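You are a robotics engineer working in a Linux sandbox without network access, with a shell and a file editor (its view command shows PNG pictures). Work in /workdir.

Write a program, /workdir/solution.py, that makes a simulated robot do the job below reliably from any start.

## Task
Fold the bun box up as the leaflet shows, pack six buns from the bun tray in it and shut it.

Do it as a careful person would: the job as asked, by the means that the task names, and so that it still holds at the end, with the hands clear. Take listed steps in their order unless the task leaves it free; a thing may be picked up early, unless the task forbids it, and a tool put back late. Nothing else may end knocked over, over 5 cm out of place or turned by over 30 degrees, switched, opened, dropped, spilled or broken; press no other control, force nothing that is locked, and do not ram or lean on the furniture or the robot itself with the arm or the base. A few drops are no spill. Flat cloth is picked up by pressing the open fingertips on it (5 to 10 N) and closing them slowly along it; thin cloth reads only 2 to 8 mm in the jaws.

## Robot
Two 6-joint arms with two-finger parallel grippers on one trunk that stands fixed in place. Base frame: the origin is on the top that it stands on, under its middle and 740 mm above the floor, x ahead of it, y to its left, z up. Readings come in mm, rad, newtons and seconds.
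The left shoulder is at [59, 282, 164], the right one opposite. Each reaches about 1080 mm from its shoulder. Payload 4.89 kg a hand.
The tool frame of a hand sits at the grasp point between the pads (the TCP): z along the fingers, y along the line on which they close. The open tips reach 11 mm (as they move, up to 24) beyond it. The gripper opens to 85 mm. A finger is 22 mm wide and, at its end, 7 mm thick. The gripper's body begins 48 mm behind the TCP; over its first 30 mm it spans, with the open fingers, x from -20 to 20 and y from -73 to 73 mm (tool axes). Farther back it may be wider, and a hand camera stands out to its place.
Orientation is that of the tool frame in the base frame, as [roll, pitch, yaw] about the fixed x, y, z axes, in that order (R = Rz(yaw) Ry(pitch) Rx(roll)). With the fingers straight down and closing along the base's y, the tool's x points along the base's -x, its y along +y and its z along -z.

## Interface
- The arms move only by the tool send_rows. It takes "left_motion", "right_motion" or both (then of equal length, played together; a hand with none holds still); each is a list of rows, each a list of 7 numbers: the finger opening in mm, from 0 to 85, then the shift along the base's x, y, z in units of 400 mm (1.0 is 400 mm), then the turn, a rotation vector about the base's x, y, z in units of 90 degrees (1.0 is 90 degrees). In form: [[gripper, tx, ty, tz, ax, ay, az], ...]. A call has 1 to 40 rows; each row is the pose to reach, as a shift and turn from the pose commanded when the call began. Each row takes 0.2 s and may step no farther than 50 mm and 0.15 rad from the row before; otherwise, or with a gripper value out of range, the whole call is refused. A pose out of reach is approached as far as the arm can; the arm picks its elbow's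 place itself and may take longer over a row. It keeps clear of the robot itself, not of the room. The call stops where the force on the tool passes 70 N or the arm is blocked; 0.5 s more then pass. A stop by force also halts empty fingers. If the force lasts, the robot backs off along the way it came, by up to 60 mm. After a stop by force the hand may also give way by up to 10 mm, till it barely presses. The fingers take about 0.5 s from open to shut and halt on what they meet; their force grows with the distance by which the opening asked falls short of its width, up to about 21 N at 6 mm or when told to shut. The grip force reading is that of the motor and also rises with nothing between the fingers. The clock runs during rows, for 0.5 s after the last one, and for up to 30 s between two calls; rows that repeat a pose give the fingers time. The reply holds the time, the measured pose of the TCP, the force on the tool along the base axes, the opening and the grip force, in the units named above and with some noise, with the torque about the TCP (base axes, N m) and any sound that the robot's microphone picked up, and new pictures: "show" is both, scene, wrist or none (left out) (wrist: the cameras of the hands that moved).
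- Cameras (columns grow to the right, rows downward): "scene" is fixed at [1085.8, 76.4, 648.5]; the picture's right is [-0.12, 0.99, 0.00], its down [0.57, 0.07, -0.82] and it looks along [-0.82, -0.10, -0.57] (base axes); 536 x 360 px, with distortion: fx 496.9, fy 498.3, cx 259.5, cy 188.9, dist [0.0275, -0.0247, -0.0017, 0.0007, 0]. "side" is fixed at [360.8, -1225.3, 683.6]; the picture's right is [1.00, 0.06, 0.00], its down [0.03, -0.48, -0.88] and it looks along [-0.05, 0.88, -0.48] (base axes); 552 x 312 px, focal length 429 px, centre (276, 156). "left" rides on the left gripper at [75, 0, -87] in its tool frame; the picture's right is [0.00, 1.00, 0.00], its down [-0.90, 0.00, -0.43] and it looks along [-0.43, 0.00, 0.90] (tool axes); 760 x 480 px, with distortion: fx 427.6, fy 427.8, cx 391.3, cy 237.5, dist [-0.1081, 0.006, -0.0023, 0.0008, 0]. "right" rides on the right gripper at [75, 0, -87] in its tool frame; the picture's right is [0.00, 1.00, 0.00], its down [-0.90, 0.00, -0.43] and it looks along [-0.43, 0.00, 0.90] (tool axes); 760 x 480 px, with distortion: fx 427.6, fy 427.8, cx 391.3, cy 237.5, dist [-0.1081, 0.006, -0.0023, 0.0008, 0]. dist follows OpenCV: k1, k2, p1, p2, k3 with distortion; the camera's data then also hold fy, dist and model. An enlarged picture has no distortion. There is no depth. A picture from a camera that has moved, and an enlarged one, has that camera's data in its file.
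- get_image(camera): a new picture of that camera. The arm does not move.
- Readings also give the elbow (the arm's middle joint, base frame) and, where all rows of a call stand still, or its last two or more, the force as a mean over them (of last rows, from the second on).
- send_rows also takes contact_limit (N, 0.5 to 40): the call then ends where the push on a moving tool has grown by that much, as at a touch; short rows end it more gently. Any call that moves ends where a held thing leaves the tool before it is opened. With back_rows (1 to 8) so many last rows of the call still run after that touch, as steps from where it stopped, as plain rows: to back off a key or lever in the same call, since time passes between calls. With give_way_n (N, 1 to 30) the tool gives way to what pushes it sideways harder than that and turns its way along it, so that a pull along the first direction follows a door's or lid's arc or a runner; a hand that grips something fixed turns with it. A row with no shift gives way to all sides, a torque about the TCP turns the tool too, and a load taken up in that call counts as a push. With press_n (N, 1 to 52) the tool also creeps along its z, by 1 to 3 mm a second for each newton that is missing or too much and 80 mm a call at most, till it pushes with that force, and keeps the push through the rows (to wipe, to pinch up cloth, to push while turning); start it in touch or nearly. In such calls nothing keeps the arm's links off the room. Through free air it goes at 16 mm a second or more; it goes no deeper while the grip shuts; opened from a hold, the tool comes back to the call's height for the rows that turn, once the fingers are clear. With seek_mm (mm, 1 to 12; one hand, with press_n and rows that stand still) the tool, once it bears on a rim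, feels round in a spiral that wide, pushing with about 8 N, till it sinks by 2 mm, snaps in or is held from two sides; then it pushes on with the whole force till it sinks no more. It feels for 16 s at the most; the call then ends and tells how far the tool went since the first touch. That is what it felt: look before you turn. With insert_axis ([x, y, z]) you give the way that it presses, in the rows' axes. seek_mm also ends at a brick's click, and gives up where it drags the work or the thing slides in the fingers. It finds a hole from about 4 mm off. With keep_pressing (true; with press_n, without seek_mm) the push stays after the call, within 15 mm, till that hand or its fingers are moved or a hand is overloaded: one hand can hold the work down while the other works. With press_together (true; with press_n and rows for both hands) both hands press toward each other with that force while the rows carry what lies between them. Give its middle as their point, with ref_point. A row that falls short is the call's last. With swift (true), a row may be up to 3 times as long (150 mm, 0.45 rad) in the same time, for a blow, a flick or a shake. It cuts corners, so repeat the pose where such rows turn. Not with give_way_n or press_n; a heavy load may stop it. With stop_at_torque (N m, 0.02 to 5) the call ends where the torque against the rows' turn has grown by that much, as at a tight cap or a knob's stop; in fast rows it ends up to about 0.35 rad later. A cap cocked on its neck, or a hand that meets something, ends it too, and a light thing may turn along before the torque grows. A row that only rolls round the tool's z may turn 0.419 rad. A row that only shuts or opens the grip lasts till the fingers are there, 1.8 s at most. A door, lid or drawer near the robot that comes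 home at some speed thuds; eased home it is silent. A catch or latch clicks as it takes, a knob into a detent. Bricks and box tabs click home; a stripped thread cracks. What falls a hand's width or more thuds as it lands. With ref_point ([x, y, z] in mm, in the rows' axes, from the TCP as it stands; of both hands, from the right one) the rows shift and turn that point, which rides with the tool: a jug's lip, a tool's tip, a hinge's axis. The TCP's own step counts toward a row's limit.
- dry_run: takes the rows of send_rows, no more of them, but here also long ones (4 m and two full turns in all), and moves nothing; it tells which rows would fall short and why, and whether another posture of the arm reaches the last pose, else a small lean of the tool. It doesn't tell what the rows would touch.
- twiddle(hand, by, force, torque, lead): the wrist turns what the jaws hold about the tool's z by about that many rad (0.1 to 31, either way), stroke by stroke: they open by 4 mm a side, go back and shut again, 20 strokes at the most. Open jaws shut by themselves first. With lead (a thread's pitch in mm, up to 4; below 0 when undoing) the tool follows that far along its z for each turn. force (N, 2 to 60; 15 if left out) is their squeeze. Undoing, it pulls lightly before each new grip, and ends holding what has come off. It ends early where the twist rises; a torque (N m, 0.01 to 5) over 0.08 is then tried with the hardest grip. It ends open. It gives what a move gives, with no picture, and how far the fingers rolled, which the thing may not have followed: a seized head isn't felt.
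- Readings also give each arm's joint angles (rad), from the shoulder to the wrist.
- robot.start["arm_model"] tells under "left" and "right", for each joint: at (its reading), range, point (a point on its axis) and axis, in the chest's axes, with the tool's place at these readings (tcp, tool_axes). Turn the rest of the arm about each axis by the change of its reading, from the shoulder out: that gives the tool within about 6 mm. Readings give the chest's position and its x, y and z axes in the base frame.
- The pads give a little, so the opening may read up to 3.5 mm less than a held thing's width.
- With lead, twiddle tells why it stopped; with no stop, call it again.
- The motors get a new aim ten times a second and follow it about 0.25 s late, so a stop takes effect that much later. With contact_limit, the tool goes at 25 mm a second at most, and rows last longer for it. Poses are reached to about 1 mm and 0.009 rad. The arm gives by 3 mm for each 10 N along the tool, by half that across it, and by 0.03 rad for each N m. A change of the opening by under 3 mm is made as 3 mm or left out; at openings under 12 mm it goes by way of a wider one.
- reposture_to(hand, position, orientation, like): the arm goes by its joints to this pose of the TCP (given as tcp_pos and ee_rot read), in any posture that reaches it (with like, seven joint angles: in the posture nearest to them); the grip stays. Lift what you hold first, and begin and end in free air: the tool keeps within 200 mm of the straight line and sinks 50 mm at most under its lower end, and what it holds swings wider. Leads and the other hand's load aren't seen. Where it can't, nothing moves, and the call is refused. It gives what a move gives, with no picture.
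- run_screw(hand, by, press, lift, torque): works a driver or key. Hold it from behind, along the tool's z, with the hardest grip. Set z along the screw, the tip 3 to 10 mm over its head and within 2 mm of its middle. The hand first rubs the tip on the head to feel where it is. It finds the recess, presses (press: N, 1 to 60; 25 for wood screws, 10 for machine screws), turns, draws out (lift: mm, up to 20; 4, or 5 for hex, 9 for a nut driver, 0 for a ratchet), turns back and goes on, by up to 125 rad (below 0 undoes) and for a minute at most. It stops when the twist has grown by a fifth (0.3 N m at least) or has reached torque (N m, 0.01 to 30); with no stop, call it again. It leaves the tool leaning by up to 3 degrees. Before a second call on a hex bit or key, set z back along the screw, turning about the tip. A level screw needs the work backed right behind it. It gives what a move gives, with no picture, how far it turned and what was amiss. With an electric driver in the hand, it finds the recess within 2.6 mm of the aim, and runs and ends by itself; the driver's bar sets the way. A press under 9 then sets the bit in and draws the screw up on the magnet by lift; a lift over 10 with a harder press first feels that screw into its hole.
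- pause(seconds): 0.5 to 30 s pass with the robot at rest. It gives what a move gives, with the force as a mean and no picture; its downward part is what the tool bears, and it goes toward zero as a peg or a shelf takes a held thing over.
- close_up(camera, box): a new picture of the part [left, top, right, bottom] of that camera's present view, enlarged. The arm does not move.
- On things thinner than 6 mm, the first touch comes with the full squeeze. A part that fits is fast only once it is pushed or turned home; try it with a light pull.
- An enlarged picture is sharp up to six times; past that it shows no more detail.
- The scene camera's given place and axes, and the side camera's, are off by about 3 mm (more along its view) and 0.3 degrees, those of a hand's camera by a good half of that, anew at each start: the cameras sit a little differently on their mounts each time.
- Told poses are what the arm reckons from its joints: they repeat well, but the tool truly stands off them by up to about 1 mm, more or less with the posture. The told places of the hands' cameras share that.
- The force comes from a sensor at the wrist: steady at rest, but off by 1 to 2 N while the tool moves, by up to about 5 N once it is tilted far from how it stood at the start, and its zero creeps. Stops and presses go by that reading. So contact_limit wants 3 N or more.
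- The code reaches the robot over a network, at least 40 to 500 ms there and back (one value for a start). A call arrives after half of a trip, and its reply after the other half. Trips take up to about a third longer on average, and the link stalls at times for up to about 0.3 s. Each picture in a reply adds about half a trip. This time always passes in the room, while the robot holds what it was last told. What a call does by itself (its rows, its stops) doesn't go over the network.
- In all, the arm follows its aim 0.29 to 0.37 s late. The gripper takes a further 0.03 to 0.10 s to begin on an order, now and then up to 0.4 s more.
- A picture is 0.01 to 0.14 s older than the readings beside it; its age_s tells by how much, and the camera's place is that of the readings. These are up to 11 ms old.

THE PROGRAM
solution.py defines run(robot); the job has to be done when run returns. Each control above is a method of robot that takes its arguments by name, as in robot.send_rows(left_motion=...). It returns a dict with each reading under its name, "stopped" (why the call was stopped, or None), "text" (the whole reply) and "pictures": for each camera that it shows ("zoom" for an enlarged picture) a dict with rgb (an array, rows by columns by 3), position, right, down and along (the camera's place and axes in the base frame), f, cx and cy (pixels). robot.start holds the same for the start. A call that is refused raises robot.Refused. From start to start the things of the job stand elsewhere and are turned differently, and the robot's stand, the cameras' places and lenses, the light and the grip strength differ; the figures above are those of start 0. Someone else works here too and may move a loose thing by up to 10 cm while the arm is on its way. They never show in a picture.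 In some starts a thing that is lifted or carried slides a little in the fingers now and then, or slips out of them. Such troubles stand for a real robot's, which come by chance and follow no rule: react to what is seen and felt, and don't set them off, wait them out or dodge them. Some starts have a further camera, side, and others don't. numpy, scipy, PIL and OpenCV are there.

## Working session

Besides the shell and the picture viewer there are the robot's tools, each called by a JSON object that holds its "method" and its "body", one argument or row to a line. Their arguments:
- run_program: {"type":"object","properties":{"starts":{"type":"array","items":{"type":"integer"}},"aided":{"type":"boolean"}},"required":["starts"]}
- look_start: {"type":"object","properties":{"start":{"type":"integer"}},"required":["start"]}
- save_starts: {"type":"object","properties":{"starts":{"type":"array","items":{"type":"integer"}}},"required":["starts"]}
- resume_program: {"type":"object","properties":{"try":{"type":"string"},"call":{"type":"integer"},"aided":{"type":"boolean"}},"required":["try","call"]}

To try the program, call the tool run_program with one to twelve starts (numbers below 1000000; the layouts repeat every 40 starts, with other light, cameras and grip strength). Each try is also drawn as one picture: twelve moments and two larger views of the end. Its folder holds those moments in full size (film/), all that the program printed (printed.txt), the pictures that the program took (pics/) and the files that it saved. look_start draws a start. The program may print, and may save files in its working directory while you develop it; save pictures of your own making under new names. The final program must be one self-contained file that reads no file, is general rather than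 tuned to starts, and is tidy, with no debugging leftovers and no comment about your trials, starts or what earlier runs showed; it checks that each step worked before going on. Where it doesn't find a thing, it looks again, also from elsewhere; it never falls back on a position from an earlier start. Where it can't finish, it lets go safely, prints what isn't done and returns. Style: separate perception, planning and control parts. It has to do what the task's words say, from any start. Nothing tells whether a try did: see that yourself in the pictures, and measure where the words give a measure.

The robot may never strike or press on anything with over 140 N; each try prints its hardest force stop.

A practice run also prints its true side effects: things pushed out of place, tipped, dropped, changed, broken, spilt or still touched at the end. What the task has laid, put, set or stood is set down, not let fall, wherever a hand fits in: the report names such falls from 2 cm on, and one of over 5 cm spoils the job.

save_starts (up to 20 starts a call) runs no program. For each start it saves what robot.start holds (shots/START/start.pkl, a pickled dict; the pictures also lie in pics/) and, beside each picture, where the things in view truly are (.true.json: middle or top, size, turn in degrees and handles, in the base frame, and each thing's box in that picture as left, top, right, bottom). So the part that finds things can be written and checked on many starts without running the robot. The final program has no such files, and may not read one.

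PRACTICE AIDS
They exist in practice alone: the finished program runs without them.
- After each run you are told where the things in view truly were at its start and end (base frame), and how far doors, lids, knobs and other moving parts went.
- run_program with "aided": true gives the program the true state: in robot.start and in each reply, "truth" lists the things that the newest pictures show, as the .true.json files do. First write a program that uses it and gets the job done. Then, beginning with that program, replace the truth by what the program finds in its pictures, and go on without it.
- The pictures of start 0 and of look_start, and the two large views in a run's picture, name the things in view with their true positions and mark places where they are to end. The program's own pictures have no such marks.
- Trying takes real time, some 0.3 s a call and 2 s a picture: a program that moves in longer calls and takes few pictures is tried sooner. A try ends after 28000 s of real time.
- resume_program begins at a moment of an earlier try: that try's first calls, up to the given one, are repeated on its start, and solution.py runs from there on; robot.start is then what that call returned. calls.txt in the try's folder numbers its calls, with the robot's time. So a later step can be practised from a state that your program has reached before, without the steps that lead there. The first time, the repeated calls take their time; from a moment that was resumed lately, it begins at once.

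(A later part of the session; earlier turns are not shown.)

{"method": "run_program", "body": {
  "starts": [280,283,285,290,291,293,295,299,300,303,308,317],
  "aided": true
}}

```text
start 280: the program ran to its end; ended at 1359 s after 636 calls; force stops 0; side effects: none; picture: runs/063_start280/film.png
truly, at the start (base frame, mm): bun box middle [188.0, -233.0, 2.0], turned 13.0 degrees; bun middle [361.0, 187.0, 18.0], turned -74.0 degrees; bun box inside top [188.0, -231.0, 3.0], turned 13.0 degrees; bun middle [502.0, 44.0, 18.0], turned 85.0 degrees; bun middle [416.0, 16.0, 18.0], turned 18.0 degrees; bun middle [474.0, 130.0, 18.0], turned -141.0 degrees; bun middle [446.0, 215.0, 18.0], turned -7.0 degrees; bun middle [388.0, 102.0, 18.0], turned 152.0 degrees; spelt name plate middle [753.0, 583.0, 28.0], turned 45.0 degrees; wheat name plate middle [714.0, 622.0, 28.0], turned 45.0 degrees; bun box right side middle [310.0, -205.0, 2.0], turned to 0.0 degrees (shut 90.0, open 0.0); bun box right front ear middle [332.0, -303.0, 2.0], turned to -0.0 degrees (shut 90.0, open 0.0); bun tray middle [431.0, 116.0, 6.0], turned 18.0 degrees; bun box right back ear middle [288.0, -109.0, 2.0], turned to 0.0 degrees (shut 90.0, open 0.0); rye name plate middle [824.0, 654.0, 28.0], turned 45.0 degrees; rye starter jar middle [661.0, 675.0, 49.0], turned 45.0 degrees
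truly, at the end (base frame, mm): bun box middle [223.0, -179.0, 2.0], turned 13.0 degrees; bun middle [161.0, -161.0, 17.0], turned 31.0 degrees; bun box inside top [222.0, -177.0, 3.0], turned 13.0 degrees; bun middle [274.0, -134.0, 17.0], turned 133.0 degrees; bun middle [217.0, -149.0, 17.0], turned 69.0 degrees; bun middle [175.0, -219.0, 17.0], turned -107.0 degrees; bun middle [287.0, -194.0, 17.0], turned -167.0 degrees; bun middle [230.0, -206.0, 17.0], turned -49.0 degrees; spelt name plate middle [753.0, 583.0, 28.0], turned 45.0 degrees; bun box right side middle [319.0, -157.0, 27.0], turned to 89.9 degrees (shut 90.0, open 0.0); bun box right lid wing middle [313.0, -154.0, 31.0], turned to 91.9 degrees (shut 90.0, open 0.0); bun box right front ear middle [306.0, -233.0, 27.0], turned to 89.6 degrees (shut 90.0, open 0.0); wheat name plate middle [714.0, 622.0, 28.0], turned 45.0 degrees; bun box wall top middle [238.0, -248.0, 53.0], turned to 83.6 degrees (shut 90.0, open 0.0); bun box right back ear middle [276.0, -94.0, 27.0], turned to 89.5 degrees (shut 90.0, open 0.0); bun tray middle [431.0, 116.0, 6.0], turned 18.0 degrees
truly, parts that move: bun box right side turns from 90 (shut) to 0 (open) degrees: 0 at the start, 0 to 157.7 on the way, 89.9 at the end; bun box right front ear turns from 90 (shut) to 0 (open) degrees: -0 at the start, -68.3 to 146.5 on the way, 89.6 at the end; bun box right back ear turns from 90 (shut) to 0 (open) degrees: 0 at the start, -68.3 to 143.6 on the way, 89.5 at the end; bun box right lid wing turns from 90 (shut) to 0 (open) degrees: 0 at the start, 0 to 154.2 on the way, 91.9 at the end; bun box back wall turns from 90 (shut) to 0 (open) degrees: -0 at the start, -0.3 to 90.5 on the way, 87.6 at the end;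 bun box left back ear turns from 90 (shut) to 0 (open) degrees: 0 at the start, -67 to 146.6 on the way, 89.5 at the end; bun box lid turns from 90 (shut) to 0 (open) degrees: -0 at the start, -0.1 to 94.2 on the way, 94.2 at the end; bun box left side turns from 90 (shut) to 0 (open) degrees: 0 at the start, 0 to 157.3 on the way, 89.8 at the end

start 283: the program ran to its end; ended at 1243 s after 633 calls; force stops 0; side effects: none; picture: runs/063_start283/film.png
truly, at the start (base frame, mm): bun box middle [81.0, -184.0, 2.0], turned 24.0 degrees; bun middle [475.0, 178.0, 18.0], turned 156.0 degrees; bun box inside top [81.0, -182.0, 3.0], turned 24.0 degrees; bun middle [393.0, 215.0, 18.0], turned -137.0 degrees; bun middle [438.0, 96.0, 18.0], turned -70.0 degrees; bun middle [356.0, 133.0, 18.0], turned -3.0 degrees; bun middle [400.0, 14.0, 18.0], turned 64.0 degrees; bun middle [318.0, 52.0, 18.0], turned 131.0 degrees; bun tray middle [397.0, 115.0, 6.0], turned 156.0 degrees; bun box right front ear middle [235.0, -226.0, 2.0], turned to -0.0 degrees (shut 90.0, open 0.0); spelt name plate middle [718.0, 619.0, 28.0], turned 45.0 degrees; bun box right side middle [196.0, -134.0, 2.0], turned to 0.0 degrees (shut 90.0, open 0.0)
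truly, at the end (base frame, mm): bun box middle [246.0, -117.0, 2.0], turned -142.0 degrees; bun middle [310.0, -107.0, 17.0], turned 108.0 degrees; bun box inside top [247.0, -118.0, 3.0], turned -142.0 degrees; bun middle [218.0, -178.0, 17.0], turned 58.0 degrees; bun middle [263.0, -143.0, 17.0], turned -24.0 degrees; bun middle [272.0, -60.0, 17.0], turned -79.0 degrees; bun middle [180.0, -132.0, 17.0], turned -144.0 degrees; bun middle [230.0, -98.0, 17.0], turned -129.0 degrees; bun box left back ear middle [345.0, -130.0, 27.0], turned to 89.5 degrees (shut 90.0, open 0.0); bun box left lid wing middle [323.0, -63.0, 32.0], turned to 91.6 degrees (shut 90.0, open 0.0); bun box left side middle [324.0, -56.0, 27.0], turned to 89.9 degrees (shut 90.0, open 0.0); bun box back wall middle [292.0, -176.0, 27.0], turned to 87.6 degrees (shut 90.0, open 0.0); bun box lid middle [250.0, -122.0, 52.0], turned to 93.0 degrees (shut 90.0, open 0.0); bun tray middle [397.0, 115.0, 6.0], turned 156.0 degrees; bun box right back ear middle [233.0, -216.0, 27.0], turned to 89.5 degrees (shut 90.0, open 0.0); bun box wall top middle [202.0, -61.0, 53.0], turned to 84.8 degrees (shut 90.0, open 0.0)
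truly, parts that move: bun box right front ear turns from 90 (shut) to 0 (open) degrees: -0 at the start, -61 to 145.1 on the way, 89.6 at the end; bun box right side turns from 90 (shut) to 0 (open) degrees: 0 at the start, 0 to 155.4 on the way, 90.2 at the end; bun box right back ear turns from 90 (shut) to 0 (open) degrees: 0 at the start, -71.3 to 147.7 on the way, 89.5 at the end; bun box wall top turns from 90 (shut) to 0 (open) degrees: -0 at the start, -0 to 97.2 on the way, 84.8 at the end; bun box front wall turns from 90 (shut) to 0 (open) degrees: -0 at the start, -0 to 90.4 on the way, 89.5 at the end; bun box inner wall turns from 90 (shut) to 0 (open) degrees: -0 at the start, -0 to 109 on the way, 94.3 at the end; bun box back wall turns from 90 (shut) to 0 (open) degrees: -0 at the start, -0.4 to 90.5 on the way, 87.6 at the end; bun box left side turns from 90 (shut) to 0 (open) degrees: 0 at the start, 0 to 157.4 on the way, 89.9 at the end

start 285: the program ran to its end; ended at 1261 s after 643 calls; force stops 0; side effects: none; picture: runs/063_start285/film.png
truly, at the start (base frame, mm): bun box middle [143.0, -253.0, 2.0], turned 41.0 degrees; bun middle [267.0, 19.0, 18.0], turned -15.0 degrees; bun box inside top [142.0, -252.0, 3.0], turned 41.0 degrees; bun middle [315.0, 193.0, 18.0], turned -107.0 degrees; bun middle [402.0, 169.0, 18.0], turned -40.0 degrees; bun middle [291.0, 106.0, 18.0], turned 119.0 degrees; bun middle [354.0, -5.0, 18.0], turned 52.0 degrees; bun middle [378.0, 82.0, 18.0], turned -174.0 degrees; bun box right front ear middle [302.0, -248.0, 2.0], turned to -0.0 degrees (shut 90.0, open 0.0); bun box right side middle [237.0, -172.0, 2.0], turned to 0.0 degrees (shut 90.0, open 0.0); bun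 tray middle [334.0, 94.0, 6.0], turned -15.0 degrees; bun box inner wall middle [245.0, -372.0, 2.0], turned to -0.0 degrees (shut 90.0, open 0.0); bun box wall top middle [227.0, -351.0, 2.0], turned to -0.0 degrees (shut 90.0, open 0.0); bun box front wall middle [208.0, -329.0, 2.0], turned to -0.0 degrees (shut 90.0, open 0.0)
truly, at the end (base frame, mm): bun box middle [-274.0, -270.0, 2.0], turned -55.0 degrees; bun middle [-281.0, -204.0, 17.0], turned -45.0 degrees; bun box inside top [-272.0, -269.0, 3.0], turned -55.0 degrees; bun middle [-215.0, -299.0, 17.0], turned 73.0 degrees; bun middle [-248.0, -252.0, 17.0], turned 6.0 degrees; bun middle [-329.0, -237.0, 17.0], turned 146.0 degrees; bun middle [-263.0, -332.0, 17.0], turned -145.0 degrees; bun middle [-297.0, -285.0, 17.0], turned -95.0 degrees; bun tray middle [334.0, 94.0, 6.0], turned -15.0 degrees
truly, parts that move: bun box right front ear turns from 90 (shut) to 0 (open) degrees: -0 at the start, -66.2 to 148.8 on the way, 89.6 at the end; bun box right side turns from 90 (shut) to 0 (open) degrees: 0 at the start, 0 to 157 on the way, 89.9 at the end; bun box inner wall turns from 90 (shut) to 0 (open) degrees: -0 at the start, -0 to 107.5 on the way, 95.9 at the end; bun box wall top turns from 90 (shut) to 0 (open) degrees: -0 at the start, -0 to 97.2 on the way, 83.3 at the end; bun box front wall turns from 90 (shut) to 0 (open) degrees: -0 at the start, -0 to 90.5 on the way, 89.5 at the end; bun box right back ear turns from 90 (shut) to 0 (open) degrees: 0 at the start, -66.2 to 144.3 on the way, 89.5 at the end; bun box lid turns from 90 (shut) to 0 (open) degrees: -0 at the start, -0.1 to 93.4 on the way, 93.4 at the end; bun box right lid wing turns from 90 (shut) to 0 (open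) degrees: 0 at the start, 0 to 153.7 on the way, 91.5 at the end

start 290: the program ran to its end; ended at 1485 s after 644 calls; force stops 0; side effects: none; picture: runs/063_start290/film.png
truly, at the start (base frame, mm): bun box middle [143.0, -176.0, 2.0], turned 38.0 degrees; bun middle [346.0, 119.0, 18.0], turned 12.0 degrees; bun box inside top [142.0, -175.0, 3.0], turned 38.0 degrees; bun middle [299.0, 43.0, 18.0], turned 79.0 degrees; bun middle [376.0, -4.0, 18.0], turned -147.0 degrees; bun middle [222.0, 90.0, 18.0], turned -55.0 degrees; bun middle [423.0, 72.0, 18.0], turned 146.0 degrees; bun middle [270.0, 166.0, 18.0], turned -122.0 degrees; spelt name plate middle [753.0, 583.0, 28.0], turned 45.0 degrees; wheat name plate middle [714.0, 622.0, 28.0], turned 45.0 degrees; bun box right front ear middle [302.0, -179.0, 2.0], turned to -0.0 degrees (shut 90.0, open 0.0); rye starter jar middle [661.0, 675.0, 49.0], turned 45.0 degrees; bun box inner wall middle [239.0, -300.0, 2.0], turned to -0.0 degrees (shut 90.0, open 0.0)
truly, at the end (base frame, mm): bun box middle [47.0, -163.0, 2.0], turned -62.0 degrees; bun middle [48.0, -99.0, 17.0], turned -30.0 degrees; bun box inside top [48.0, -162.0, 3.0], turned -62.0 degrees; bun middle [102.0, -200.0, 17.0], turned -101.0 degrees; bun middle [75.0, -148.0, 17.0], turned 167.0 degrees; bun middle [-3.0, -125.0, 17.0], turned -49.0 degrees; bun middle [50.0, -228.0, 17.0], turned 161.0 degrees; bun middle [23.0, -176.0, 17.0], turned 86.0 degrees; spelt name plate middle [753.0, 583.0, 28.0], turned 45.0 degrees; wheat name plate middle [714.0, 622.0, 28.0], turned 45.0 degrees; rye starter jar middle [661.0, 675.0, 49.0], turned 45.0 degrees
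truly, parts that move: bun box right front ear turns from 90 (shut) to 0 (open) degrees: -0 at the start, -68.7 to 143.3 on the way, 89.6 at the end; bun box inner wall turns from 90 (shut) to 0 (open) degrees: -0 at the start, -0 to 108.5 on the way, 96.9 at the end; bun box wall top turns from 90 (shut) to 0 (open) degrees: -0 at the start, -0 to 97.1 on the way, 82.2 at the end; bun box right side turns from 90 (shut) to 0 (open) degrees: 0 at the start, 0 to 157.8 on the way, 90.1 at the end; bun box front wall turns from 90 (shut) to 0 (open) degrees: -0 at the start, -0 to 90.5 on the way, 89.5 at the end; bun box right back ear turns from 90 (shut) to 0 (open) degrees: 0 at the start, -68.6 to 144.8 on the way, 89.5 at the end; bun box back wall turns from 90 (shut) to 0 (open) degrees: -0 at the start, -0.3 to 90.5 on the way, 87.6 at the end; bun box right lid wing turns from 90 (shut) to 0 (open) degrees: 0 at the start, 0 to 155.1 on the way, 92.5 at the end

start 291: the program ran to its end; ended at 1188 s after 608 calls; force stops 0; side effects: none; picture: runs/063_start291/film.png
truly, at the start (base frame, mm): bun box middle [60.0, -200.0, 2.0], turned 25.0 degrees; bun middle [320.0, 51.0, 18.0], turned 111.0 degrees; bun box inside top [59.0, -198.0, 3.0], turned 25.0 degrees; bun middle [403.0, 17.0, 18.0], turned 178.0 degrees; bun middle [285.0, -32.0, 18.0], turned -23.0 degrees; bun middle [437.0, 100.0, 18.0], turned -48.0 degrees; bun middle [354.0, 134.0, 18.0], turned -115.0 degrees; bun middle [368.0, -67.0, 18.0], turned 44.0 degrees; bun tray middle [361.0, 34.0, 6.0], turned -23.0 degrees; bun box right front ear middle [215.0, -239.0, 2.0], turned to -0.0 degrees (shut 90.0, open 0.0); spelt name plate middle [682.0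, 513.0, 28.0], turned 45.0 degrees
truly, at the end (base frame, mm): bun box middle [185.0, -193.0, 2.0], turned -110.0 degrees; bun middle [236.0, -152.0, 17.0], turned -88.0 degrees; bun box inside top [186.0, -193.0, 3.0], turned -110.0 degrees; bun middle [197.0, -261.0, 17.0], turned 24.0 degrees; bun middle [217.0, -205.0, 17.0], turned 92.0 degrees; bun middle [182.0, -132.0, 17.0], turned -115.0 degrees; bun middle [142.0, -240.0, 17.0], turned -149.0 degrees; bun middle [163.0, -187.0, 17.0], turned -98.0 degrees; bun tray middle [361.0, 34.0, 6.0], turned -23.0 degrees; bun box back wall middle [255.0, -219.0, 27.0], turned to 87.6 degrees (shut 90.0, open 0.0); bun box right back ear middle [227.0, -284.0, 27.0], turned to 89.5 degrees (shut 90.0, open 0.0); bun box left back ear middle [276.0, -151.0, 27.0], turned to 89.4 degrees (shut 90.0, open 0.0); bun box lid middle [191.0, -195.0, 51.0], turned to 93.5 degrees (shut 90.0, open 0.0); bun box right lid wing middle [156.0, -282.0, 32.0], turned to 92.1 degrees (shut 90.0, open 0.0)
truly, parts that move: bun box right front ear turns from 90 (shut) to 0 (open) degrees: -0 at the start, -68.2 to 143.7 on the way, 89.6 at the end; bun box right side turns from 90 (shut) to 0 (open) degrees: 0 at the start, 0 to 157.7 on the way, 89.9 at the end; bun box inner wall turns from 90 (shut) to 0 (open) degrees: -0 at the start, -0 to 109.1 on the way, 90.7 at the end; bun box wall top turns from 90 (shut) to 0 (open) degrees: -0 at the start, -0 to 97.3 on the way, 88.5 at the end; bun box front wall turns from 90 (shut) to 0 (open) degrees: -0 at the start, -0 to 90.3 on the way, 89.4 at the end; bun box right back ear turns from 90 (shut) to 0 (open) degrees: 0 at the start, -68.2 to 143.6 on the way, 89.5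 at the end; bun box back wall turns from 90 (shut) to 0 (open) degrees: -0 at the start, -0.8 to 90.5 on the way, 87.6 at the end; bun box left side turns from 90 (shut) to 0 (open) degrees: 0 at the start, 0 to 157.5 on the way, 89.5 at the end

start 293: the program ran to its end; ended at 1408 s after 646 calls; force stops 1, the hardest at 80 N; side effects: none; picture: runs/063_start293/film.png
truly, at the start (base frame, mm): bun box middle [89.0, -204.0, 2.0], turned 61.0 degrees; bun middle [387.0, 114.0, 18.0], turned -48.0 degrees; bun box inside top [87.0, -203.0, 3.0], turned 61.0 degrees; bun middle [335.0, -2.0, 18.0], turned 19.0 degrees; bun middle [419.0, 30.0, 18.0], turned -115.0 degrees; bun middle [503.0, 61.0, 18.0], turned 111.0 degrees; bun middle [303.0, 82.0, 18.0], turned 86.0 degrees; bun middle [471.0, 146.0, 18.0], turned 178.0 degrees; bun tray middle [403.0, 72.0, 6.0], turned 111.0 degrees; bun box inner wall middle [226.0, -280.0, 2.0], turned to -0.0 degrees (shut 90.0, open 0.0); bun box right front ear middle [236.0, -143.0, 2.0], turned to -0.0 degrees (shut 90.0, open 0.0); bun box wall top middle [202.0, -266.0, 2.0], turned to -0.0 degrees (shut 90.0, open 0.0); bun box front wall middle [176.0, -252.0, 2.0], turned to -0.0 degrees (shut 90.0, open 0.0)
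truly, at the end (base frame, mm): bun box middle [84.0, -155.0, 2.0], turned -69.0 degrees; bun middle [91.0, -88.0, 17.0], turned 10.0 degrees; bun box inside top [85.0, -154.0, 3.0], turned -69.0 degrees; bun middle [131.0, -195.0, 17.0], turned 19.0 degrees; bun middle [111.0, -141.0, 17.0], turned 171.0 degrees; bun middle [36.0, -110.0, 17.0], turned -131.0 degrees; bun middle [77.0, -216.0, 17.0], turned 23.0 degrees; bun middle [56.0, -163.0, 17.0], turned 91.0 degrees; bun tray middle [403.0, 72.0, 6.0], turned 111.0 degrees
truly, parts that move: bun box inner wall turns from 90 (shut) to 0 (open) degrees: -0 at the start, -0 to 108.5 on the way, 95.1 at the end; bun box right front ear turns from 90 (shut) to 0 (open) degrees: -0 at the start, -66.1 to 143.7 on the way, 89.6 at the end; bun box wall top turns from 90 (shut) to 0 (open) degrees: -0 at the start, -0 to 97.1 on the way, 84 at the end; bun box front wall turns from 90 (shut) to 0 (open) degrees: -0 at the start, -0 to 90.5 on the way, 89.5 at the end; bun box right side turns from 90 (shut) to 0 (open) degrees: 0 at the start, 0 to 157 on the way, 90 at the end; bun box lid flap turns from 90 (shut) to 0 (open) degrees: 0 at the start, 0 to 110.4 on the way, 87 at the end; bun box lid turns from 90 (shut) to 0 (open) degrees: 0 at the start, -0.1 to 92.7 on the way, 92.7 at the end; bun box left lid wing turns from 90 (shut) to 0 (open) degrees: 0 at the start, 0 to 153.9 on the way, 91.7 at the end

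start 295: the program ran to its end; ended at 1163 s after 667 calls; force stops 0; side effects: none; picture: runs/063_start295/film.png
truly, at the start (base frame, mm): bun box middle [67.0, -194.0, 2.0], turned 72.0 degrees; bun middle [360.0, 0.0, 18.0], turned 93.0 degrees; bun box inside top [65.0, -194.0, 3.0], turned 72.0 degrees; bun middle [255.0, 172.0, 18.0], turned -108.0 degrees; bun middle [352.0, 90.0, 18.0], turned -41.0 degrees; bun middle [270.0, -8.0, 18.0], turned 160.0 degrees; bun middle [263.0, 82.0, 18.0], turned 26.0 degrees; bun middle [345.0, 179.0, 18.0], turned -175.0 degrees; spelt name plate middle [682.0, 583.0, 28.0], turned 45.0 degrees; wheat name plate middle [644.0, 622.0, 28.0], turned 45.0 degrees
truly, at the end (base frame, mm): bun box middle [-274.0, -258.0, 2.0], turned -59.0 degrees; bun middle [-276.0, -192.0, 17.0], turned 68.0 degrees; bun box inside top [-273.0, -257.0, 3.0], turned -59.0 degrees; bun middle [-217.0, -291.0, 17.0], turned -123.0 degrees; bun middle [-246.0, -239.0, 17.0], turned -180.0 degrees; bun middle [-326.0, -217.0, 17.0], turned 31.0 degrees; bun middle [-265.0, -319.0, 17.0], turned -100.0 degrees; bun middle [-296.0, -267.0, 17.0], turned 112.0 degrees; spelt name plate middle [682.0, 583.0, 28.0], turned 45.0 degrees; wheat name plate middle [644.0, 622.0, 28.0], turned 45.0 degrees
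truly, parts that move: bun box inner wall turns from 90 (shut) to 0 (open) degrees: -0 at the start, -0.1 to 109.1 on the way, 97.1 at the end; bun box wall top turns from 90 (shut) to 0 (open) degrees: -0 at the start, -0 to 98 on the way, 82 at the end; bun box right front ear turns from 90 (shut) to 0 (open) degrees: -0 at the start, -66.6 to 141.6 on the way, 89.6 at the end; bun box lid flap turns from 90 (shut) to 0 (open) degrees: 0 at the start, 0 to 110.6 on the way, 86.9 at the end; bun box lid turns from 90 (shut) to 0 (open) degrees: 0 at the start, 0 to 92.9 on the way, 92.9 at the end; bun box left lid wing turns from 90 (shut) to 0 (open) degrees: 0 at the start, 0 to 154.8 on the way, 92.2 at the end; bun box right lid wing turns from 90 (shut) to 0 (open) degrees: 0 at the start, 0 to 153.4 on the way, 91.4 at the end; bun box back wall turns from 90 (shut) to 0 (open) degrees: -0 at the start, -0.1 to 90.5 on the way, 87.6 at the end

start 299: the program ran to its end; ended at 1365 s after 693 calls; force stops 0; side effects: none; picture: runs/063_start299/film.png
truly, at the start (base frame, mm): bun box middle [110.0, -208.0, 2.0], turned 22.0 degrees; bun middle [440.0, 197.0, 18.0], turned 176.0 degrees; bun box inside top [109.0, -207.0, 3.0], turned 22.0 degrees; bun middle [298.0, 53.0, 18.0], turned 17.0 degrees; bun middle [383.0, 83.0, 18.0], turned -117.0 degrees; bun middle [354.0, 168.0, 18.0], turned -50.0 degrees; bun middle [469.0, 112.0, 18.0], turned 109.0 degrees; bun middle [269.0, 139.0, 18.0], turned 84.0 degrees; bun tray middle [369.0, 125.0, 6.0], turned 109.0 degrees
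truly, at the end (base frame, mm): bun box middle [257.0, -176.0, 2.0], turned 46.0 degrees; bun middle [193.0, -195.0, 17.0], turned 33.0 degrees; bun box inside top [256.0, -175.0, 3.0], turned 46.0 degrees; bun middle [272.0, -113.0, 17.0], turned -174.0 degrees; bun middle [233.0, -153.0, 17.0], turned 43.0 degrees; bun middle [232.0, -233.0, 17.0], turned -144.0 degrees; bun middle [313.0, -149.0, 17.0], turned -107.0 degrees; bun middle [273.0, -192.0, 17.0], turned 117.0 degrees; bun box right front ear middle [356.0, -174.0, 27.0], turned to 89.6 degrees (shut 90.0, open 0.0); bun tray middle [369.0, 125.0, 6.0], turned 109.0 degrees; bun box wall top middle [308.0, -225.0, 53.0], turned to 85.4 degrees (shut 90.0, open 0.0); bun box front wall middle [311.0, -227.0, 27.0], turned to 89.5 degrees (shut 90.0, open 0.0); bun box inner wall middle [305.0, -222.0, 28.0], turned to 93.8 degrees (shut 90.0, open 0.0); bun box right side middle [325.0, -104.0, 27.0], turned to 89.7 degrees (shut 90.0, open 0.0); bun box lid flap middle [302.0, -219.0, 29.0], turned to 86.4 degrees (shut 90.0, open 0.0); bun box right lid wing middle [318.0, -105.0, 32.0], turned to 92.4 degrees (shut 90.0, open 0.0)
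truly, parts that move: bun box right front ear turns from 90 (shut) to 0 (open) degrees: -0 at the start, -67.2 to 146.5 on the way, 89.6 at the end; bun box right side turns from 90 (shut) to 0 (open) degrees: 0 at the start, 0 to 157.4 on the way, 89.7 at the end; bun box left back ear turns from 90 (shut) to 0 (open) degrees: 0 at the start, -67.7 to 145.2 on the way, 89.5 at the end; bun box left side turns from 90 (shut) to 0 (open) degrees: 0 at the start, 0 to 157.5 on the way, 89.9 at the end; bun box left lid wing turns from 90 (shut) to 0 (open) degrees: 0 at the start, 0 to 155.5 on the way, 92.6 at the end; bun box left front ear turns from 90 (shut) to 0 (open) degrees: -0 at the start, -67.7 to 146.5 on the way, 89.6 at the end; bun box inner wall turns from 90 (shut) to 0 (open) degrees: -0 at the start, -0 to 108.4 on the way, 93.8 at the end; bun box wall top turns from 90 (shut) to 0 (open) degrees: -0 at the start, -0.1 to 97.3 on the way, 85.4 at the end

start 300: the program ran to its end; ended at 1207 s after 597 calls; force stops 0; side effects: none; picture: runs/063_start300/film.png
truly, at the start (base frame, mm): bun box middle [110.0, -238.0, 2.0], turned 41.0 degrees; bun middle [222.0, -23.0, 18.0], turned 147.0 degrees; bun box inside top [109.0, -237.0, 3.0], turned 41.0 degrees; bun middle [335.0, 143.0, 18.0], turned 172.0 degrees; bun middle [323.0, 54.0, 18.0], turned -54.0 degrees; bun middle [234.0, 66.0, 18.0], turned 13.0 degrees; bun middle [312.0, -35.0, 18.0], turned 80.0 degrees; bun middle [246.0, 155.0, 18.0], turned -121.0 degrees; bun tray middle [279.0, 60.0, 6.0], turned 172.0 degrees; bun box right front ear middle [270.0, -232.0, 2.0], turned to -0.0 degrees (shut 90.0, open 0.0); bun box inner wall middle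 [214.0, -357.0, 2.0], turned to -0.0 degrees (shut 90.0, open 0.0); bun box wall top middle [195.0, -335.0, 2.0], turned to -0.0 degrees (shut 90.0, open 0.0); spelt name plate middle [682.0, 513.0, 28.0], turned 45.0 degrees
truly, at the end (base frame, mm): bun box middle [-285.0, -278.0, 2.0], turned -55.0 degrees; bun middle [-291.0, -215.0, 17.0], turned -13.0 degrees; bun middle [-224.0, -308.0, 17.0], turned -102.0 degrees; bun middle [-258.0, -262.0, 17.0], turned -34.0 degrees; bun middle [-338.0, -246.0, 17.0], turned 125.0 degrees; bun middle [-270.0, -341.0, 17.0], turned -169.0 degrees; bun middle [-305.0, -293.0, 17.0], turned 58.0 degrees; bun tray middle [279.0, 60.0, 6.0], turned 172.0 degrees; spelt name plate middle [682.0, 513.0, 28.0], turned 45.0 degrees
truly, parts that move: bun box right front ear turns from 90 (shut) to 0 (open) degrees: -0 at the start, -68.1 to 146.6 on the way, 89.6 at the end; bun box inner wall turns from 90 (shut) to 0 (open) degrees: -0 at the start, -0 to 108.7 on the way, 95.8 at the end; bun box wall top turns from 90 (shut) to 0 (open) degrees: -0 at the start, -0 to 97 on the way, 83.3 at the end; bun box front wall turns from 90 (shut) to 0 (open) degrees: -0 at the start, -0 to 90.5 on the way, 89.5 at the end; bun box right side turns from 90 (shut) to 0 (open) degrees: 0 at the start, 0 to 157.6 on the way, 90 at the end; bun box back wall turns from 90 (shut) to 0 (open) degrees: -0 at the start, -0.3 to 90.5 on the way, 87.6 at the end; bun box left side turns from 90 (shut) to 0 (open) degrees: 0 at the start, 0 to 156.1 on the way, 89.7 at the end; bun box left back ear turns from 90 (shut) to 0 (open) degrees: 0 at the start, -63.1 to 143.1 on the way, 89.4 at the end

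start 303: the program ran to its end; ended at 920 s after 511 calls; force stops 0; side effects: none; picture: runs/063_start303/film.png
truly, at the start (base frame, mm): bun box middle [248.0, -155.0, 2.0], turned 15.0 degrees; bun middle [554.0, 142.0, 18.0], turned 144.0 degrees; bun box inside top [248.0, -153.0, 3.0], turned 15.0 degrees; bun middle [504.0, 67.0, 18.0], turned -149.0 degrees; bun middle [480.0, 192.0, 18.0], turned 10.0 degrees; bun middle [429.0, 117.0, 18.0], turned 77.0 degrees; bun middle [405.0, 242.0, 18.0], turned -124.0 degrees; bun middle [355.0, 168.0, 18.0], turned -57.0 degrees; bun box right front ear middle [394.0, -219.0, 2.0], turned to -0.0 degrees (shut 90.0, open 0.0); bun box right side middle [369.0, -123.0, 2.0], turned to 0.0 degrees (shut 90.0, open 0.0); bun tray middle [455.0, 155.0, 6.0], turned -124.0 degrees; bun box inner wall middle [289.0, -306.0, 2.0], turned to -0.0 degrees (shut 90.0, open 0.0); bun box wall top middle [281.0, -279.0, 2.0], turned to -0.0 degrees (shut 90.0, open 0.0); bun box right back ear middle [343.0, -27.0, 2.0], turned to 0.0 degrees (shut 90.0, open 0.0); bun box front wall middle [274.0, -251.0, 2.0], turned to -0.0 degrees (shut 90.0, open 0.0); spelt name plate middle [824.0, 654.0, 28.0], turned 45.0 degrees
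truly, at the end (base frame, mm): bun box middle [337.0, -119.0, 2.0], turned 49.0 degrees; bun middle [276.0, -141.0, 17.0], turned 100.0 degrees; bun box inside top [336.0, -117.0, 3.0], turned 49.0 degrees; bun middle [351.0, -55.0, 17.0], turned -10.0 degrees; bun middle [312.0, -99.0, 17.0], turned -112.0 degrees; bun middle [319.0, -179.0, 17.0], turned 117.0 degrees; bun middle [396.0, -92.0, 17.0], turned -74.0 degrees; bun middle [358.0, -137.0, 17.0], turned 179.0 degrees; bun box wall top middle [391.0, -165.0, 53.0], turned to 85.0 degrees (shut 90.0, open 0.0); bun box right front ear middle [437.0, -112.0, 27.0], turned to 89.6 degrees (shut 90.0, open 0.0); bun box front wall middle [394.0, -167.0, 27.0], turned to 89.5 degrees (shut 90.0, open 0.0); bun box inner wall middle [388.0, -163.0, 28.0], turned to 94.2 degrees (shut 90.0, open 0.0); bun box lid flap middle [385.0, -160.0, 31.0], turned to 86.9 degrees (shut 90.0, open 0.0); bun box left front ear middle [345.0, -218.0, 27.0], turned to 89.6 degrees (shut 90.0, open 0.0); bun box right side middle [402.0, -44.0, 27.0], turned to 89.8 degrees (shut 90.0, open 0.0); bun box right lid wing middle [396.0, -45.0, 33.0], turned to 91.9 degrees (shut 90.0, open 0.0)
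truly, parts that move: bun box right front ear turns from 90 (shut) to 0 (open) degrees: -0 at the start, -68.2 to 147.1 on the way, 89.6 at the end; bun box right side turns from 90 (shut) to 0 (open) degrees: 0 at the start, 0 to 157.6 on the way, 89.8 at the end; bun box inner wall turns from 90 (shut) to 0 (open) degrees: -0 at the start, -0 to 109.6 on the way, 94.2 at the end; bun box wall top turns from 90 (shut) to 0 (open) degrees: -0 at the start, -0 to 97.4 on the way, 85 at the end; bun box right back ear turns from 90 (shut) to 0 (open) degrees: 0 at the start, -68.1 to 143.3 on the way, 89.5 at the end; bun box front wall turns from 90 (shut) to 0 (open) degrees: -0 at the start, -0.1 to 90.5 on the way, 89.5 at the end; bun box right lid wing turns from 90 (shut) to 0 (open) degrees: 0 at the start, 0 to 154.3 on the way, 91.9 at the end; bun box back wall turns from 90 (shut) to 0 (open) degrees: -0 at the start, -0.1 to 90.5 on the way, 87.5 at the end

start 308: the program ran to its end; ended at 1107 s after 628 calls; force stops 0; side effects: none; picture: runs/063_start308/film.png
truly, at the start (base frame, mm): bun box middle [91.0, -153.0, 2.0], turned 22.0 degrees; bun middle [317.0, 31.0, 18.0], turned 5.0 degrees; bun box inside top [90.0, -151.0, 3.0], turned 22.0 degrees; bun middle [391.0, 218.0, 18.0], turned -20.0 degrees; bun middle [302.0, 210.0, 18.0], turned -87.0 degrees; bun middle [399.0, 129.0, 18.0], turned -154.0 degrees; bun middle [407.0, 39.0, 18.0], turned 72.0 degrees; bun middle [309.0, 121.0, 18.0], turned 139.0 degrees; spelt name plate middle [753.0, 583.0, 28.0], turned 45.0 degrees; wheat name plate middle [714.0, 622.0, 28.0], turned 45.0 degrees; rye starter jar middle [661.0, 675.0, 49.0], turned 45.0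 degrees; bun tray middle [354.0, 125.0, 6.0], turned 5.0 degrees; bun box right front ear middle [244.0, -199.0, 2.0], turned to -0.0 degrees (shut 90.0, open 0.0); wheat starter jar middle [594.0, 742.0, 49.0], turned 45.0 degrees
truly, at the end (base frame, mm): bun box middle [253.0, -194.0, 2.0], turned 42.0 degrees; bun middle [190.0, -209.0, 17.0], turned -27.0 degrees; bun box inside top [252.0, -193.0, 3.0], turned 42.0 degrees; bun middle [276.0, -131.0, 17.0], turned 11.0 degrees; bun middle [229.0, -170.0, 17.0], turned -76.0 degrees; bun middle [227.0, -254.0, 17.0], turned 143.0 degrees; bun middle [314.0, -175.0, 17.0], turned -168.0 degrees; bun middle [271.0, -215.0, 17.0], turned -82.0 degrees; bun box right front ear middle [352.0, -200.0, 27.0], turned to 89.6 degrees (shut 90.0, open 0.0); bun box right side middle [326.0, -128.0, 27.0], turned to 89.8 degrees (shut 90.0, open 0.0); bun box right lid wing middle [319.0, -128.0, 33.0], turned to 92.3 degrees (shut 90.0, open 0.0); bun box wall top middle [301.0, -247.0, 53.0], turned to 86.3 degrees (shut 90.0, open 0.0); bun box front wall middle [303.0, -249.0, 27.0], turned to 89.4 degrees (shut 90.0, open 0.0); spelt name plate middle [753.0, 583.0, 28.0], turned 45.0 degrees; bun box inner wall middle [298.0, -244.0, 28.0], turned to 92.8 degrees (shut 90.0, open 0.0); bun box lid flap middle [295.0, -241.0, 30.0], turned to 86.7 degrees (shut 90.0, open 0.0)
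truly, parts that move: bun box right front ear turns from 90 (shut) to 0 (open) degrees: -0 at the start, -67.7 to 148.1 on the way, 89.6 at the end; bun box right side turns from 90 (shut) to 0 (open) degrees: 0 at the start, 0 to 157.5 on the way, 89.8 at the end; bun box right back ear turns from 90 (shut) to 0 (open) degrees: 0 at the start, -67.7 to 143 on the way, 89.5 at the end; bun box back wall turns from 90 (shut) to 0 (open) degrees: -0 at the start, -1 to 90.5 on the way, 87.5 at the end; bun box lid turns from 90 (shut) to 0 (open) degrees: 0 at the start, -0.1 to 93 on the way, 93 at the end; bun box right lid wing turns from 90 (shut) to 0 (open) degrees: 0 at the start, 0 to 155 on the way, 92.3 at the end; bun box left back ear turns from 90 (shut) to 0 (open) degrees: 0 at the start, -68.2 to 148.4 on the way, 89.4 at the end; bun box left lid wing turns from 90 (shut) to 0 (open) degrees: 0 at the start, 0 to 155.4 on the way, 92.6 at the end

start 317: the program ran to its end; ended at 1313 s after 678 calls; force stops 0; side effects: none; picture: runs/063_start317/film.png
truly, at the start (base frame, mm): bun box middle [13.0, 164.0, 2.0], turned -93.0 degrees; bun middle [269.0, -124.0, 18.0], turned 167.0 degrees; bun box inside top [14.0, 164.0, 3.0], turned -93.0 degrees; bun middle [195.0, -227.0, 18.0], turned -126.0 degrees; bun middle [106.0, -242.0, 18.0], turned 8.0 degrees; bun middle [180.0, -139.0, 18.0], turned -59.0 degrees; bun middle [91.0, -154.0, 18.0], turned 75.0 degrees; bun middle [284.0, -213.0, 18.0], turned 100.0 degrees; bun box leaflet middle [534.0, 75.0, 133.0], turned -90.0 degrees; bun box lid flap middle [296.0, 147.0, 2.0], turned to 0.0 degrees (shut 90.0, open 0.0); wheat starter jar middle [405.0,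 -845.0, 49.0], turned -90.0 degrees; bun box right lid wing middle [203.0, 38.0, 2.0], turned to 0.0 degrees (shut 90.0, open 0.0); rye starter jar middle [310.0, -845.0, 49.0], turned -90.0 degrees; bun box lid middle [206.0, 152.0, 2.0], turned to -0.0 degrees (shut 90.0, open 0.0); bun tray middle [188.0, -183.0, 6.0], turned 100.0 degrees
truly, at the end (base frame, mm): bun box middle [360.0, 564.0, 2.0], turned -173.0 degrees; bun middle [421.0, 536.0, 17.0], turned -96.0 degrees; bun box inside top [360.0, 562.0, 3.0], turned -173.0 degrees; bun middle [308.0, 522.0, 17.0], turned -172.0 degrees; bun middle [364.0, 526.0, 17.0], turned -68.0 degrees; bun middle [299.0, 581.0, 17.0], turned 62.0 degrees; bun middle [358.0, 591.0, 17.0], turned 37.0 degrees; bun box leaflet middle [534.0, 75.0, 133.0], turned -90.0 degrees; wheat starter jar middle [405.0, -845.0, 49.0], turned -90.0 degrees; rye starter jar middle [310.0, -845.0, 49.0], turned -90.0 degrees; bun tray middle [188.0, -183.0, 6.0], turned 100.0 degrees
truly, parts that move: bun box lid flap turns from 90 (shut) to 0 (open) degrees: 0 at the start, 0 to 109.3 on the way, 86.5 at the end; bun box right lid wing turns from 90 (shut) to 0 (open) degrees: 0 at the start, 0 to 154.4 on the way, 90.9 at the end; bun box lid turns from 90 (shut) to 0 (open) degrees: -0 at the start, -0 to 93.2 on the way, 93.2 at the end; bun box right back ear turns from 90 (shut) to 0 (open) degrees: 0 at the start, -68 to 146.6 on the way, 89.5 at the end; bun box left lid wing turns from 90 (shut) to 0 (open) degrees: 0 at the start, 0 to 154.8 on the way, 91.7 at the end; bun box back wall turns from 90 (shut) to 0 (open) degrees: -0 at the start, -0.6 to 90.5 on the way, 87.6 at the end; bun box right front ear turns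 from 90 (shut) to 0 (open) degrees: -0 at the start, -68.1 to 145.5 on the way, 89.6 at the end; bun box wall top turns from 90 (shut) to 0 (open) degrees: -0 at the start, -0 to 97.4 on the way, 85.5 at the end
```

```bash
cd /workdir && ./sum 063 && cat runs/063_start*/printed.txt | head
```

```text
== start280 [636|1358|2745] END LEAF@19 rwR >l lwR rbeL >l rfeR >l lbeR >l lfeL frR [front wall did not lock.]@260 frR flR >l rwiL >l lwiR >l baL@416 >l buLx6@452 >l liR@567 LEAF@609
== start283 [633|1243|2533] END >r lwR >r rwL >r rfeR >r rbeR >r lfeR >r lbeR >r frR >r rwiL >r lwiR >r flR >r baR@440 buRx6@461 [jaws did not get bun.]@557 buR@572 liR@596
== start285 [643|1261|2654] END LEAF@19 rwL >l lwR >l [arm would meet other arm (left hand).]@117 lbeR >l rbeL >l rfeL >l lfeL >l frR >l flR >l lwiR >l rwiR >l baR@421 >r buRx6@457 >r liR@575 LEAF@616
== start290 [644|1484|2658] END LEAF@21 rwL >l lwR rfeR rbeL >l lfeL >l lbeR >l frL >l flR >l lwiR >rx2 rwiR >r baL@411 >l buLx6@451 >l liR@575 LEAF@617
== start291 [608|1188|2436] END LEAF@23 rwL >l lwR >l rfeL lbeR >l rbeL >l lfeR >l frR flL >r lwiL rwiR >r baR@382 buLx4@405 [jaws did not get bun.]@468 buLx3@483 liR@538 LEAF@581
== start293 [646|1408|2808] END >l rwL >l lwR [left wall has not stayed.]@102 lwR rfeR >l rbeL >l lfeL >l lbeR >l [box does not look as it should.]@265 >l frR rwiL >l flL >l [left hand: stopped in row 4 (left hand): force on tool passed its limit at 80 N (readings ]@386 >l lwiR >l baL@444 >l buLx6@484 >l liR@608
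== start295 [667|1163|2406] END >l rwL >r lwR >r rfeR >r rbeL >r lfeL >r lbeR >r frR >r flR >r lwiR >l rwiR >l baR@410 >l buR@444 [bun has been moved.]@449 buRx2@469 [box does not look as it should.]@507 buRx5@526 >r liR@631
== start299 [693|1365|2731] END LEAF@19 rwL >l lwR >l rfeR rbeL >l lfeL >l lbeR frL [front wall did not lock.]@250 frL [front wall did not lock.]@283 frL [front wall did not lock.]@316 frL rwiL lwiR flR >l baR@440 >l buLx4@476 [jaws did not get bun.]@535 buLx3@555 >l liR@624 LEAF@666
== start300 [597|1206|2406] END rwL >l lwR >r rbeR >r rfeL >r lfeL >r lbeL >r frR >r flR >r lwiL >r rwiR >r baR@400 >r buRx6@438 >r liR@559
== start303 [511|920|1920] END lwR rwR rfeR lbeR >r rbeL >l lfeR frR >l lwiR rwiL >l flR >l baR@317 >l buRx6@353 >l liR@475
== start308 [628|1107|2215] END LEAF@19 rwL lwR rbeL >l rfeR >l lfeL >l lbeR >l frR >l lwiR rwiL >l flR >l baR@371 >l buLx3@409 [jaws did not get bun.]@452 buLx4@472 >l liR@557 LEAF@599
== start317 [678|1313|2608] END >r rwR >r lwL >l rfeR rbeL >r lfeL >r lbeL >r frR >l flL rwiL >l lwiL >r baL@411 buRx4@434 >r buLx2@514 [jaws did not get bun.]@542 buL@562 >l liL@602 [lid does not go down.]@625 liL@636
```

```bash
cd /workdir && ./lg 063_start299 215 352 'lock_front|snap|press|grip|bear|feel|Try|PLAN|fit' | cut -c1-230
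```

```text
224 look28 fit [386.9 -137. 111.1] share 0.81 sd 1.8 ERR [1.9 -1. 0.1] tilt 0 0.2s {r fe: 86.9,l fe: 87.2,r side: 87.6,l side: 87.9,l be: 86.1,r be: 84.6}
224 look28 fit [387. -137.1 111.1] share 0.74 sd 1.8 ERR [2. -1.1 0.1] tilt 0 0.2s {r fe: 86.9,l fe: 87.2,r side: 87.6,l side: 87.9,l be: 86.1,r be: 84.6}
224 PLAN front left cost 48 lean 0 (array([6.9,41.9,24.9]),24) [384. -135.5 111.6]
231 look29 fit [386.3 -135.6 111.3] share 0.82 sd 1.8 ERR [1.3 0.4 0.3] tilt 0 0.2s {r be: 84.6,l be: 86.1,r side: 87.6,l side: 87.9,r fe: 86.9,l fe: 87.2}
233 press r 5 [7. 42.2 28.3] F [-5.3,-6.7,38.1] g 0.0 32.1 
236 feel_table l 7 [-14.6 -194.7 21.4] F [0.1,-0.8,-0.5] O[-4,-6,38] g 0.0 34.0 
237 bear_on_edge l 10 [-15.3 -191.1 21.6] F [0.9,-0.9,0.1] O[-5,-6,38] g 0.0 33.6 r5: TOUCH 
238 bear_on_edge l 4 [-15. -190.7 21.9] F [7.4,2.2,-0.1] O[-4,-6,38] g 0.0 34.0 
239 lock_front l 14 [-14.8 -157.7 95.8] F [0.5,0.1,-0.3] O[-4,-6,38] g 0.0 33.6 
240 lock_front l 22 [-14.5 -35.3 86.2] F [-0.2,-0.5,0.2] O[-4,-5,38] g 0.0 33.6 
241 lock_front l 6 [-15.2 -58.4 83.8] F [0.2,-0.7,-0.3] O[-4,-5,38] g 46.4 0.1 
242 lock_front l 21 [-14.5 -62.3 28.5] F [0.1,0.1,-0.2] O[-4,-4,38] g 37.2 0.1 
243 snap_in l 7 [-15.2 -70.9 29.] F [0.0,-0.4,-0.5] O[-4,-4,38] g 0.0 31.5 
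244 snap_in l 3 [-14.3 -74.8 30.4] F [-0.5,0.0,-0.7] O[-3,-4,37] g 0.0 31.3 
245 grip l 3 [-14.2 -74.6 29.5] F [-0.2,-0.1,-0.1] O[-3,-4,38] g 24.8 0.0 
246 lift l 4 [-13.9 -74.8 95.1] F [0.0,-0.6,-0.2] O[-6,-4,42] g 24.8 0.0 
248 press l 5 [-15.6 -75. 52.6] F [0.5,-0.1,0.1] O[-5,-4,40] g 0.0 34.4 
249 press l 5 [-15.5 -74.9 27.2] F [-1.7,1.4,10.4] O[-5,-3,41] g 0.0 34.1 
250 press l 5 [-15.5 -74.9 27.] F [-3.9,3.9,21.2] O[-5,-4,41] g 0.0 33.7 
250 Trying again: the front wall did not lock.
255 look30 fit [388.5 -133.7 111.3] share 0.81 sd 1.8 ERR [3.5 1.3 0.3] tilt 0 0.2s {l fe: 87.2,r be: 84.5,l be: 86.0,r fe: 86.9,r side: 87.6}
255 PLANNED 7 True cost 794 9s
255 PLAN front left cost 57 lean 0 (array([6.9,41.9,24.9]),24) [388.5 -133.7 111.3]
264 look31 fit [385.4 -134.3 111.3] share 0.87 sd 1.9 ERR [0.4 0.7 0.3] tilt 0 0.2s {r be: 84.5,l be: 86.0,r side: 87.6,l side: 87.9,r fe: 86.9,l fe: 87.2}
266 press r 5 [7.1 41.5 28.3] F [-2.0,-6.1,37.7] g 0.0 31.8 
269 feel_table l 7 [-14.7 -194.7 21.] F [0.1,0.2,0.0] O[-2,-6,40] g 0.0 33.5 
270 bear_on_edge l 10 [-14.8 -192.1 21.8] F [0.6,-0.3,-0.2] O[-3,-6,40] g 0.0 33.8 r4: TOUCH 
271 bear_on_edge l 4 [-14.9 -191.9 21.5] F [7.0,2.1,-0.1] O[-2,-6,40] g 0.0 33.3 
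272 lock_front l 14 [-15.4 -159.3 95.] F [0.0,-0.3,-0.8] O[-2,-6,40] g 0.0 33.7 
273 lock_front l 22 [-15.4 -37. 86.] F [-0.2,0.5,0.2] O[-3,-3,40] g 0.0 33.7 
274 lock_front l 6 [-15.1 -60.3 83.1] F [-0.5,-0.4,-0.4] O[-2,-3,40] g 46.4 0.0 
275 lock_front l 21 [-14.8 -64.5 27.9] F [-0.3,0.4,-0.4] O[-2,-3,40] g 37.2 0.0 
276 snap_in l 7 [-14.5 -73.2 28.6] F [0.1,-0.9,-0.4] O[-2,-4,40] g 0.0 32.0 
277 snap_in l 3 [-15. -76.3 29.8] F [0.0,0.0,-0.1] O[-3,-4,40] g 0.0 31.8 
278 grip l 3 [-15. -76.3 30.1] F [0.3,-0.4,-0.6] O[-3,-4,40] g 24.8 0.1 
279 lift l 4 [-14.7 -76.2 94.5] F [0.7,-0.2,0.0] O[-2,-4,40] g 24.8 0.1 
281 press l 5 [-15.3 -75.9 53.1] F [-0.2,0.2,-0.2] O[-2,-3,40] g 0.0 34.1 
282 press l 5 [-15.5 -76.2 27.1] F [-2.3,1.3,8.9] O[-3,-3,39] g 0.0 33.8 
283 press l 5 [-15.6 -76.3 26.9] F [-4.9,4.4,20.3] O[-2,-3,39] g 0.0 33.9 
283 Trying again: the front wall did not lock.
288 look32 fit [386.3 -133.3 111.3] share 0.89 sd 1.8 ERR [0.3 0.7 0.3] tilt 0 0.1s {l fe: 87.1,r be: 84.5,l be: 86.0,r fe: 86.8,wall top: 0.7,r side: 87.6}
288 PLANNED 7 True cost 816 9s
288 PLAN front left cost 80 lean 0 (array([6.9,41.9,24.9]),24) [386.3 -133.3 111.3]
297 look33 fit [388.9 -133.5 111.] share 0.79 sd 2.0 ERR [2.9 0.5 0.] tilt 0 0.7s {r be: 84.5,l be: 86.0,r side: 87.6,l side: 87.9,r fe: 86.8,l fe: 87.1,inner wall: 0.8}
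299 press r 5 [7.6 42.1 28.2] F [-4.7,-6.7,38.4] g 0.0 31.4 
302 feel_table l 8 [-14.6 -195.1 21.1] F [-0.3,-0.1,-0.7] O[-5,-7,41] g 0.0 34.0 
303 bear_on_edge l 10 [-15.2 -190.4 20.9] F [1.1,-0.3,-0.2] O[-4,-7,41] g 0.0 33.5 r6: TOUCH 
304 bear_on_edge l 4 [-15.2 -189.7 22.5] F [7.5,2.5,-0.4] O[-5,-6,41] g 0.0 34.2 
305 lock_front l 14 [-14.7 -156.6 96.2] F [-0.2,0.0,-0.6] O[-4,-6,41] g 0.0 33.5 
306 lock_front l 22 [-14.4 -34.4 86.7] F [0.0,-0.6,0.2] O[-4,-6,41] g 0.0 33.5 
307 lock_front l 6 [-15.1 -57. 84.] F [-0.4,0.3,-0.2] O[-4,-6,41] g 46.4 0.0 
308 lock_front l 21 [-14.8 -61.8 29.6] F [0.3,-0.8,-0.1] O[-4,-5,41] g 37.2 0.1 
309 snap_in l 7 [-15.2 -70. 28.6] F [-0.2,-0.4,-0.1] O[-4,-5,41] g 0.0 33.2 
310 snap_in l 3 [-14.3 -74.2 30.1] F [-0.6,-0.6,-0.8] O[-4,-5,41] g 0.0 33.5 
311 grip l 3 [-14.3 -74.2 30.3] F [-0.7,-0.8,-0.7] O[-4,-5,40] g 24.8 0.0 
312 lift l 4 [-14.2 -74.2 95.1] F [0.3,-0.2,-1.0] O[-3,-5,40] g 24.8 0.1 
314 press l 5 [-16.1 -74.3 53.4] F [-0.2,-0.4,-0.1] O[-3,-4,40] g 0.0 33.9 
315 press l 5 [-16.1 -74.4 27.1] F [-1.6,2.4,10.2] O[-3,-4,40] g 0.0 31.6 
316 press l 5 [-16.1 -74.4 26.9] F [-4.5,5.1,20.5] O[-3,-4,40] g 0.0 32.0 
316 Trying again: the front wall did not lock.
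321 look34 fit [389.9 -132.1 111.2] share 0.81 sd 1.8 ERR [2.9 0.9 0.2] tilt 0 0.5s {l fe: 87.1,r be: 84.5,l be: 86.0,r fe: 86.8,r side: 87.6}
321 PLANNED 7 True cost 747 14s
321 PLAN front left cost 87 lean 0 (array([6.9,31.9,24.9]),24) [389.9 -132.1 111.2]
330 look35 fit [387.1 -132.8 111.2] share 0.85 sd 1.9 ERR [0.1 0.2 0.2] tilt 0 0.2s {r be: 84.5,l be: 86.0,r side: 87.6,l side: 87.9,r fe: 86.8,l fe: 87.1}
332 press r 5 [6.6 31.6 28.4] F [-2.8,-6.8,39.4] g 0.0 31.9 
335 feel_table l 7 [-15.3 -194.7 21.6] F [-0.5,0.2,-0.5] O[-2,-6,39] g 0.0 33.1 
336 bear_on_edge l 10 [-15.1 -191.9 22.3] F [0.2,-0.2,-0.2] O[-3,-6,39] g 0.0 33.4 r5: TOUCH 
337 bear_on_edge l 4 [-15.3 -188.9 21.6] F [-1.4,0.2,2.1] O[-3,-6,39] g 0.0 33.7 
338 bear_on_edge l 3 [-15.1 -187.1 21.9] F [0.3,0.1,1.9] O[-3,-6,39] g 0.0 33.3 r3: TOUCH 
339 bear_on_edge l 4 [-14.9 -186.6 21.9] F [6.5,3.1,3.4] O[-2,-6,39] g 0.0 33.7 
340 lock_front l 14 [-14.9 -155.7 95.1] F [3.3,2.5,1.6] O[-3,-5,39] g 0.0 33.2 
341 lock_front l 22 [-15.6 -30.9 86.6] F [0.4,-0.3,3.5] O[-3,-5,39] g 0.0 33.8 
342 lock_front l 6 [-15. -54.2 83.4] F [-1.1,-0.7,2.8] O[-2,-5,39] g 46.8 0.7 
343 lock_front l 21 [-15. -54.8 50.8] F [-0.7,-0.5,1.9] O[-3,-5,39] g 44.4 1.2 r13: the held thing left the tool 
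344 lock_front l 9 [-15.5 -57. 40.4] F [0.1,-0.6,0.2] O[-2,-5,39] g 39.6 2.4 r5: the held thing left the tool 
345 lock_front l 5 [-15.5 -58.2 30.1] F [-1.3,-1.0,-0.2] O[-2,-4,39] g 37.2 2.0 r5: the held thing left the tool 
346 lock_front l 1 [-14.7 -58.1 29.4] F [-1.2,-2.4,2.3] O[-2,-4,39] g 36.9 2.0 
347 snap_in l 7 [-14.7 -71.2 30.9] F [8.3,2.3,3.3] O[-2,-4,39] g 9.2 34.7 
348 snap_in l 3 [-14.5 -71.5 30.8] F [-0.7,0.1,4.1] O[-3,-4,39] g 9.2 34.6 
349 grip l 3 [-14.5 -71.5 31.1] F [-0.1,-0.2,-0.5] O[-2,-4,39] g 25.2 0.0 
350 lift l 4 [-14.7 -70.9 95.] F [0.2,-0.2,-1.2] O[-2,-5,39] g 25.2 0.1 
352 press l 5 [-15.1 -71. 78.3] F [-4.3,4.6,19.8] O[-2,-4,39] g 0.0 31.9 heard: click,click
```

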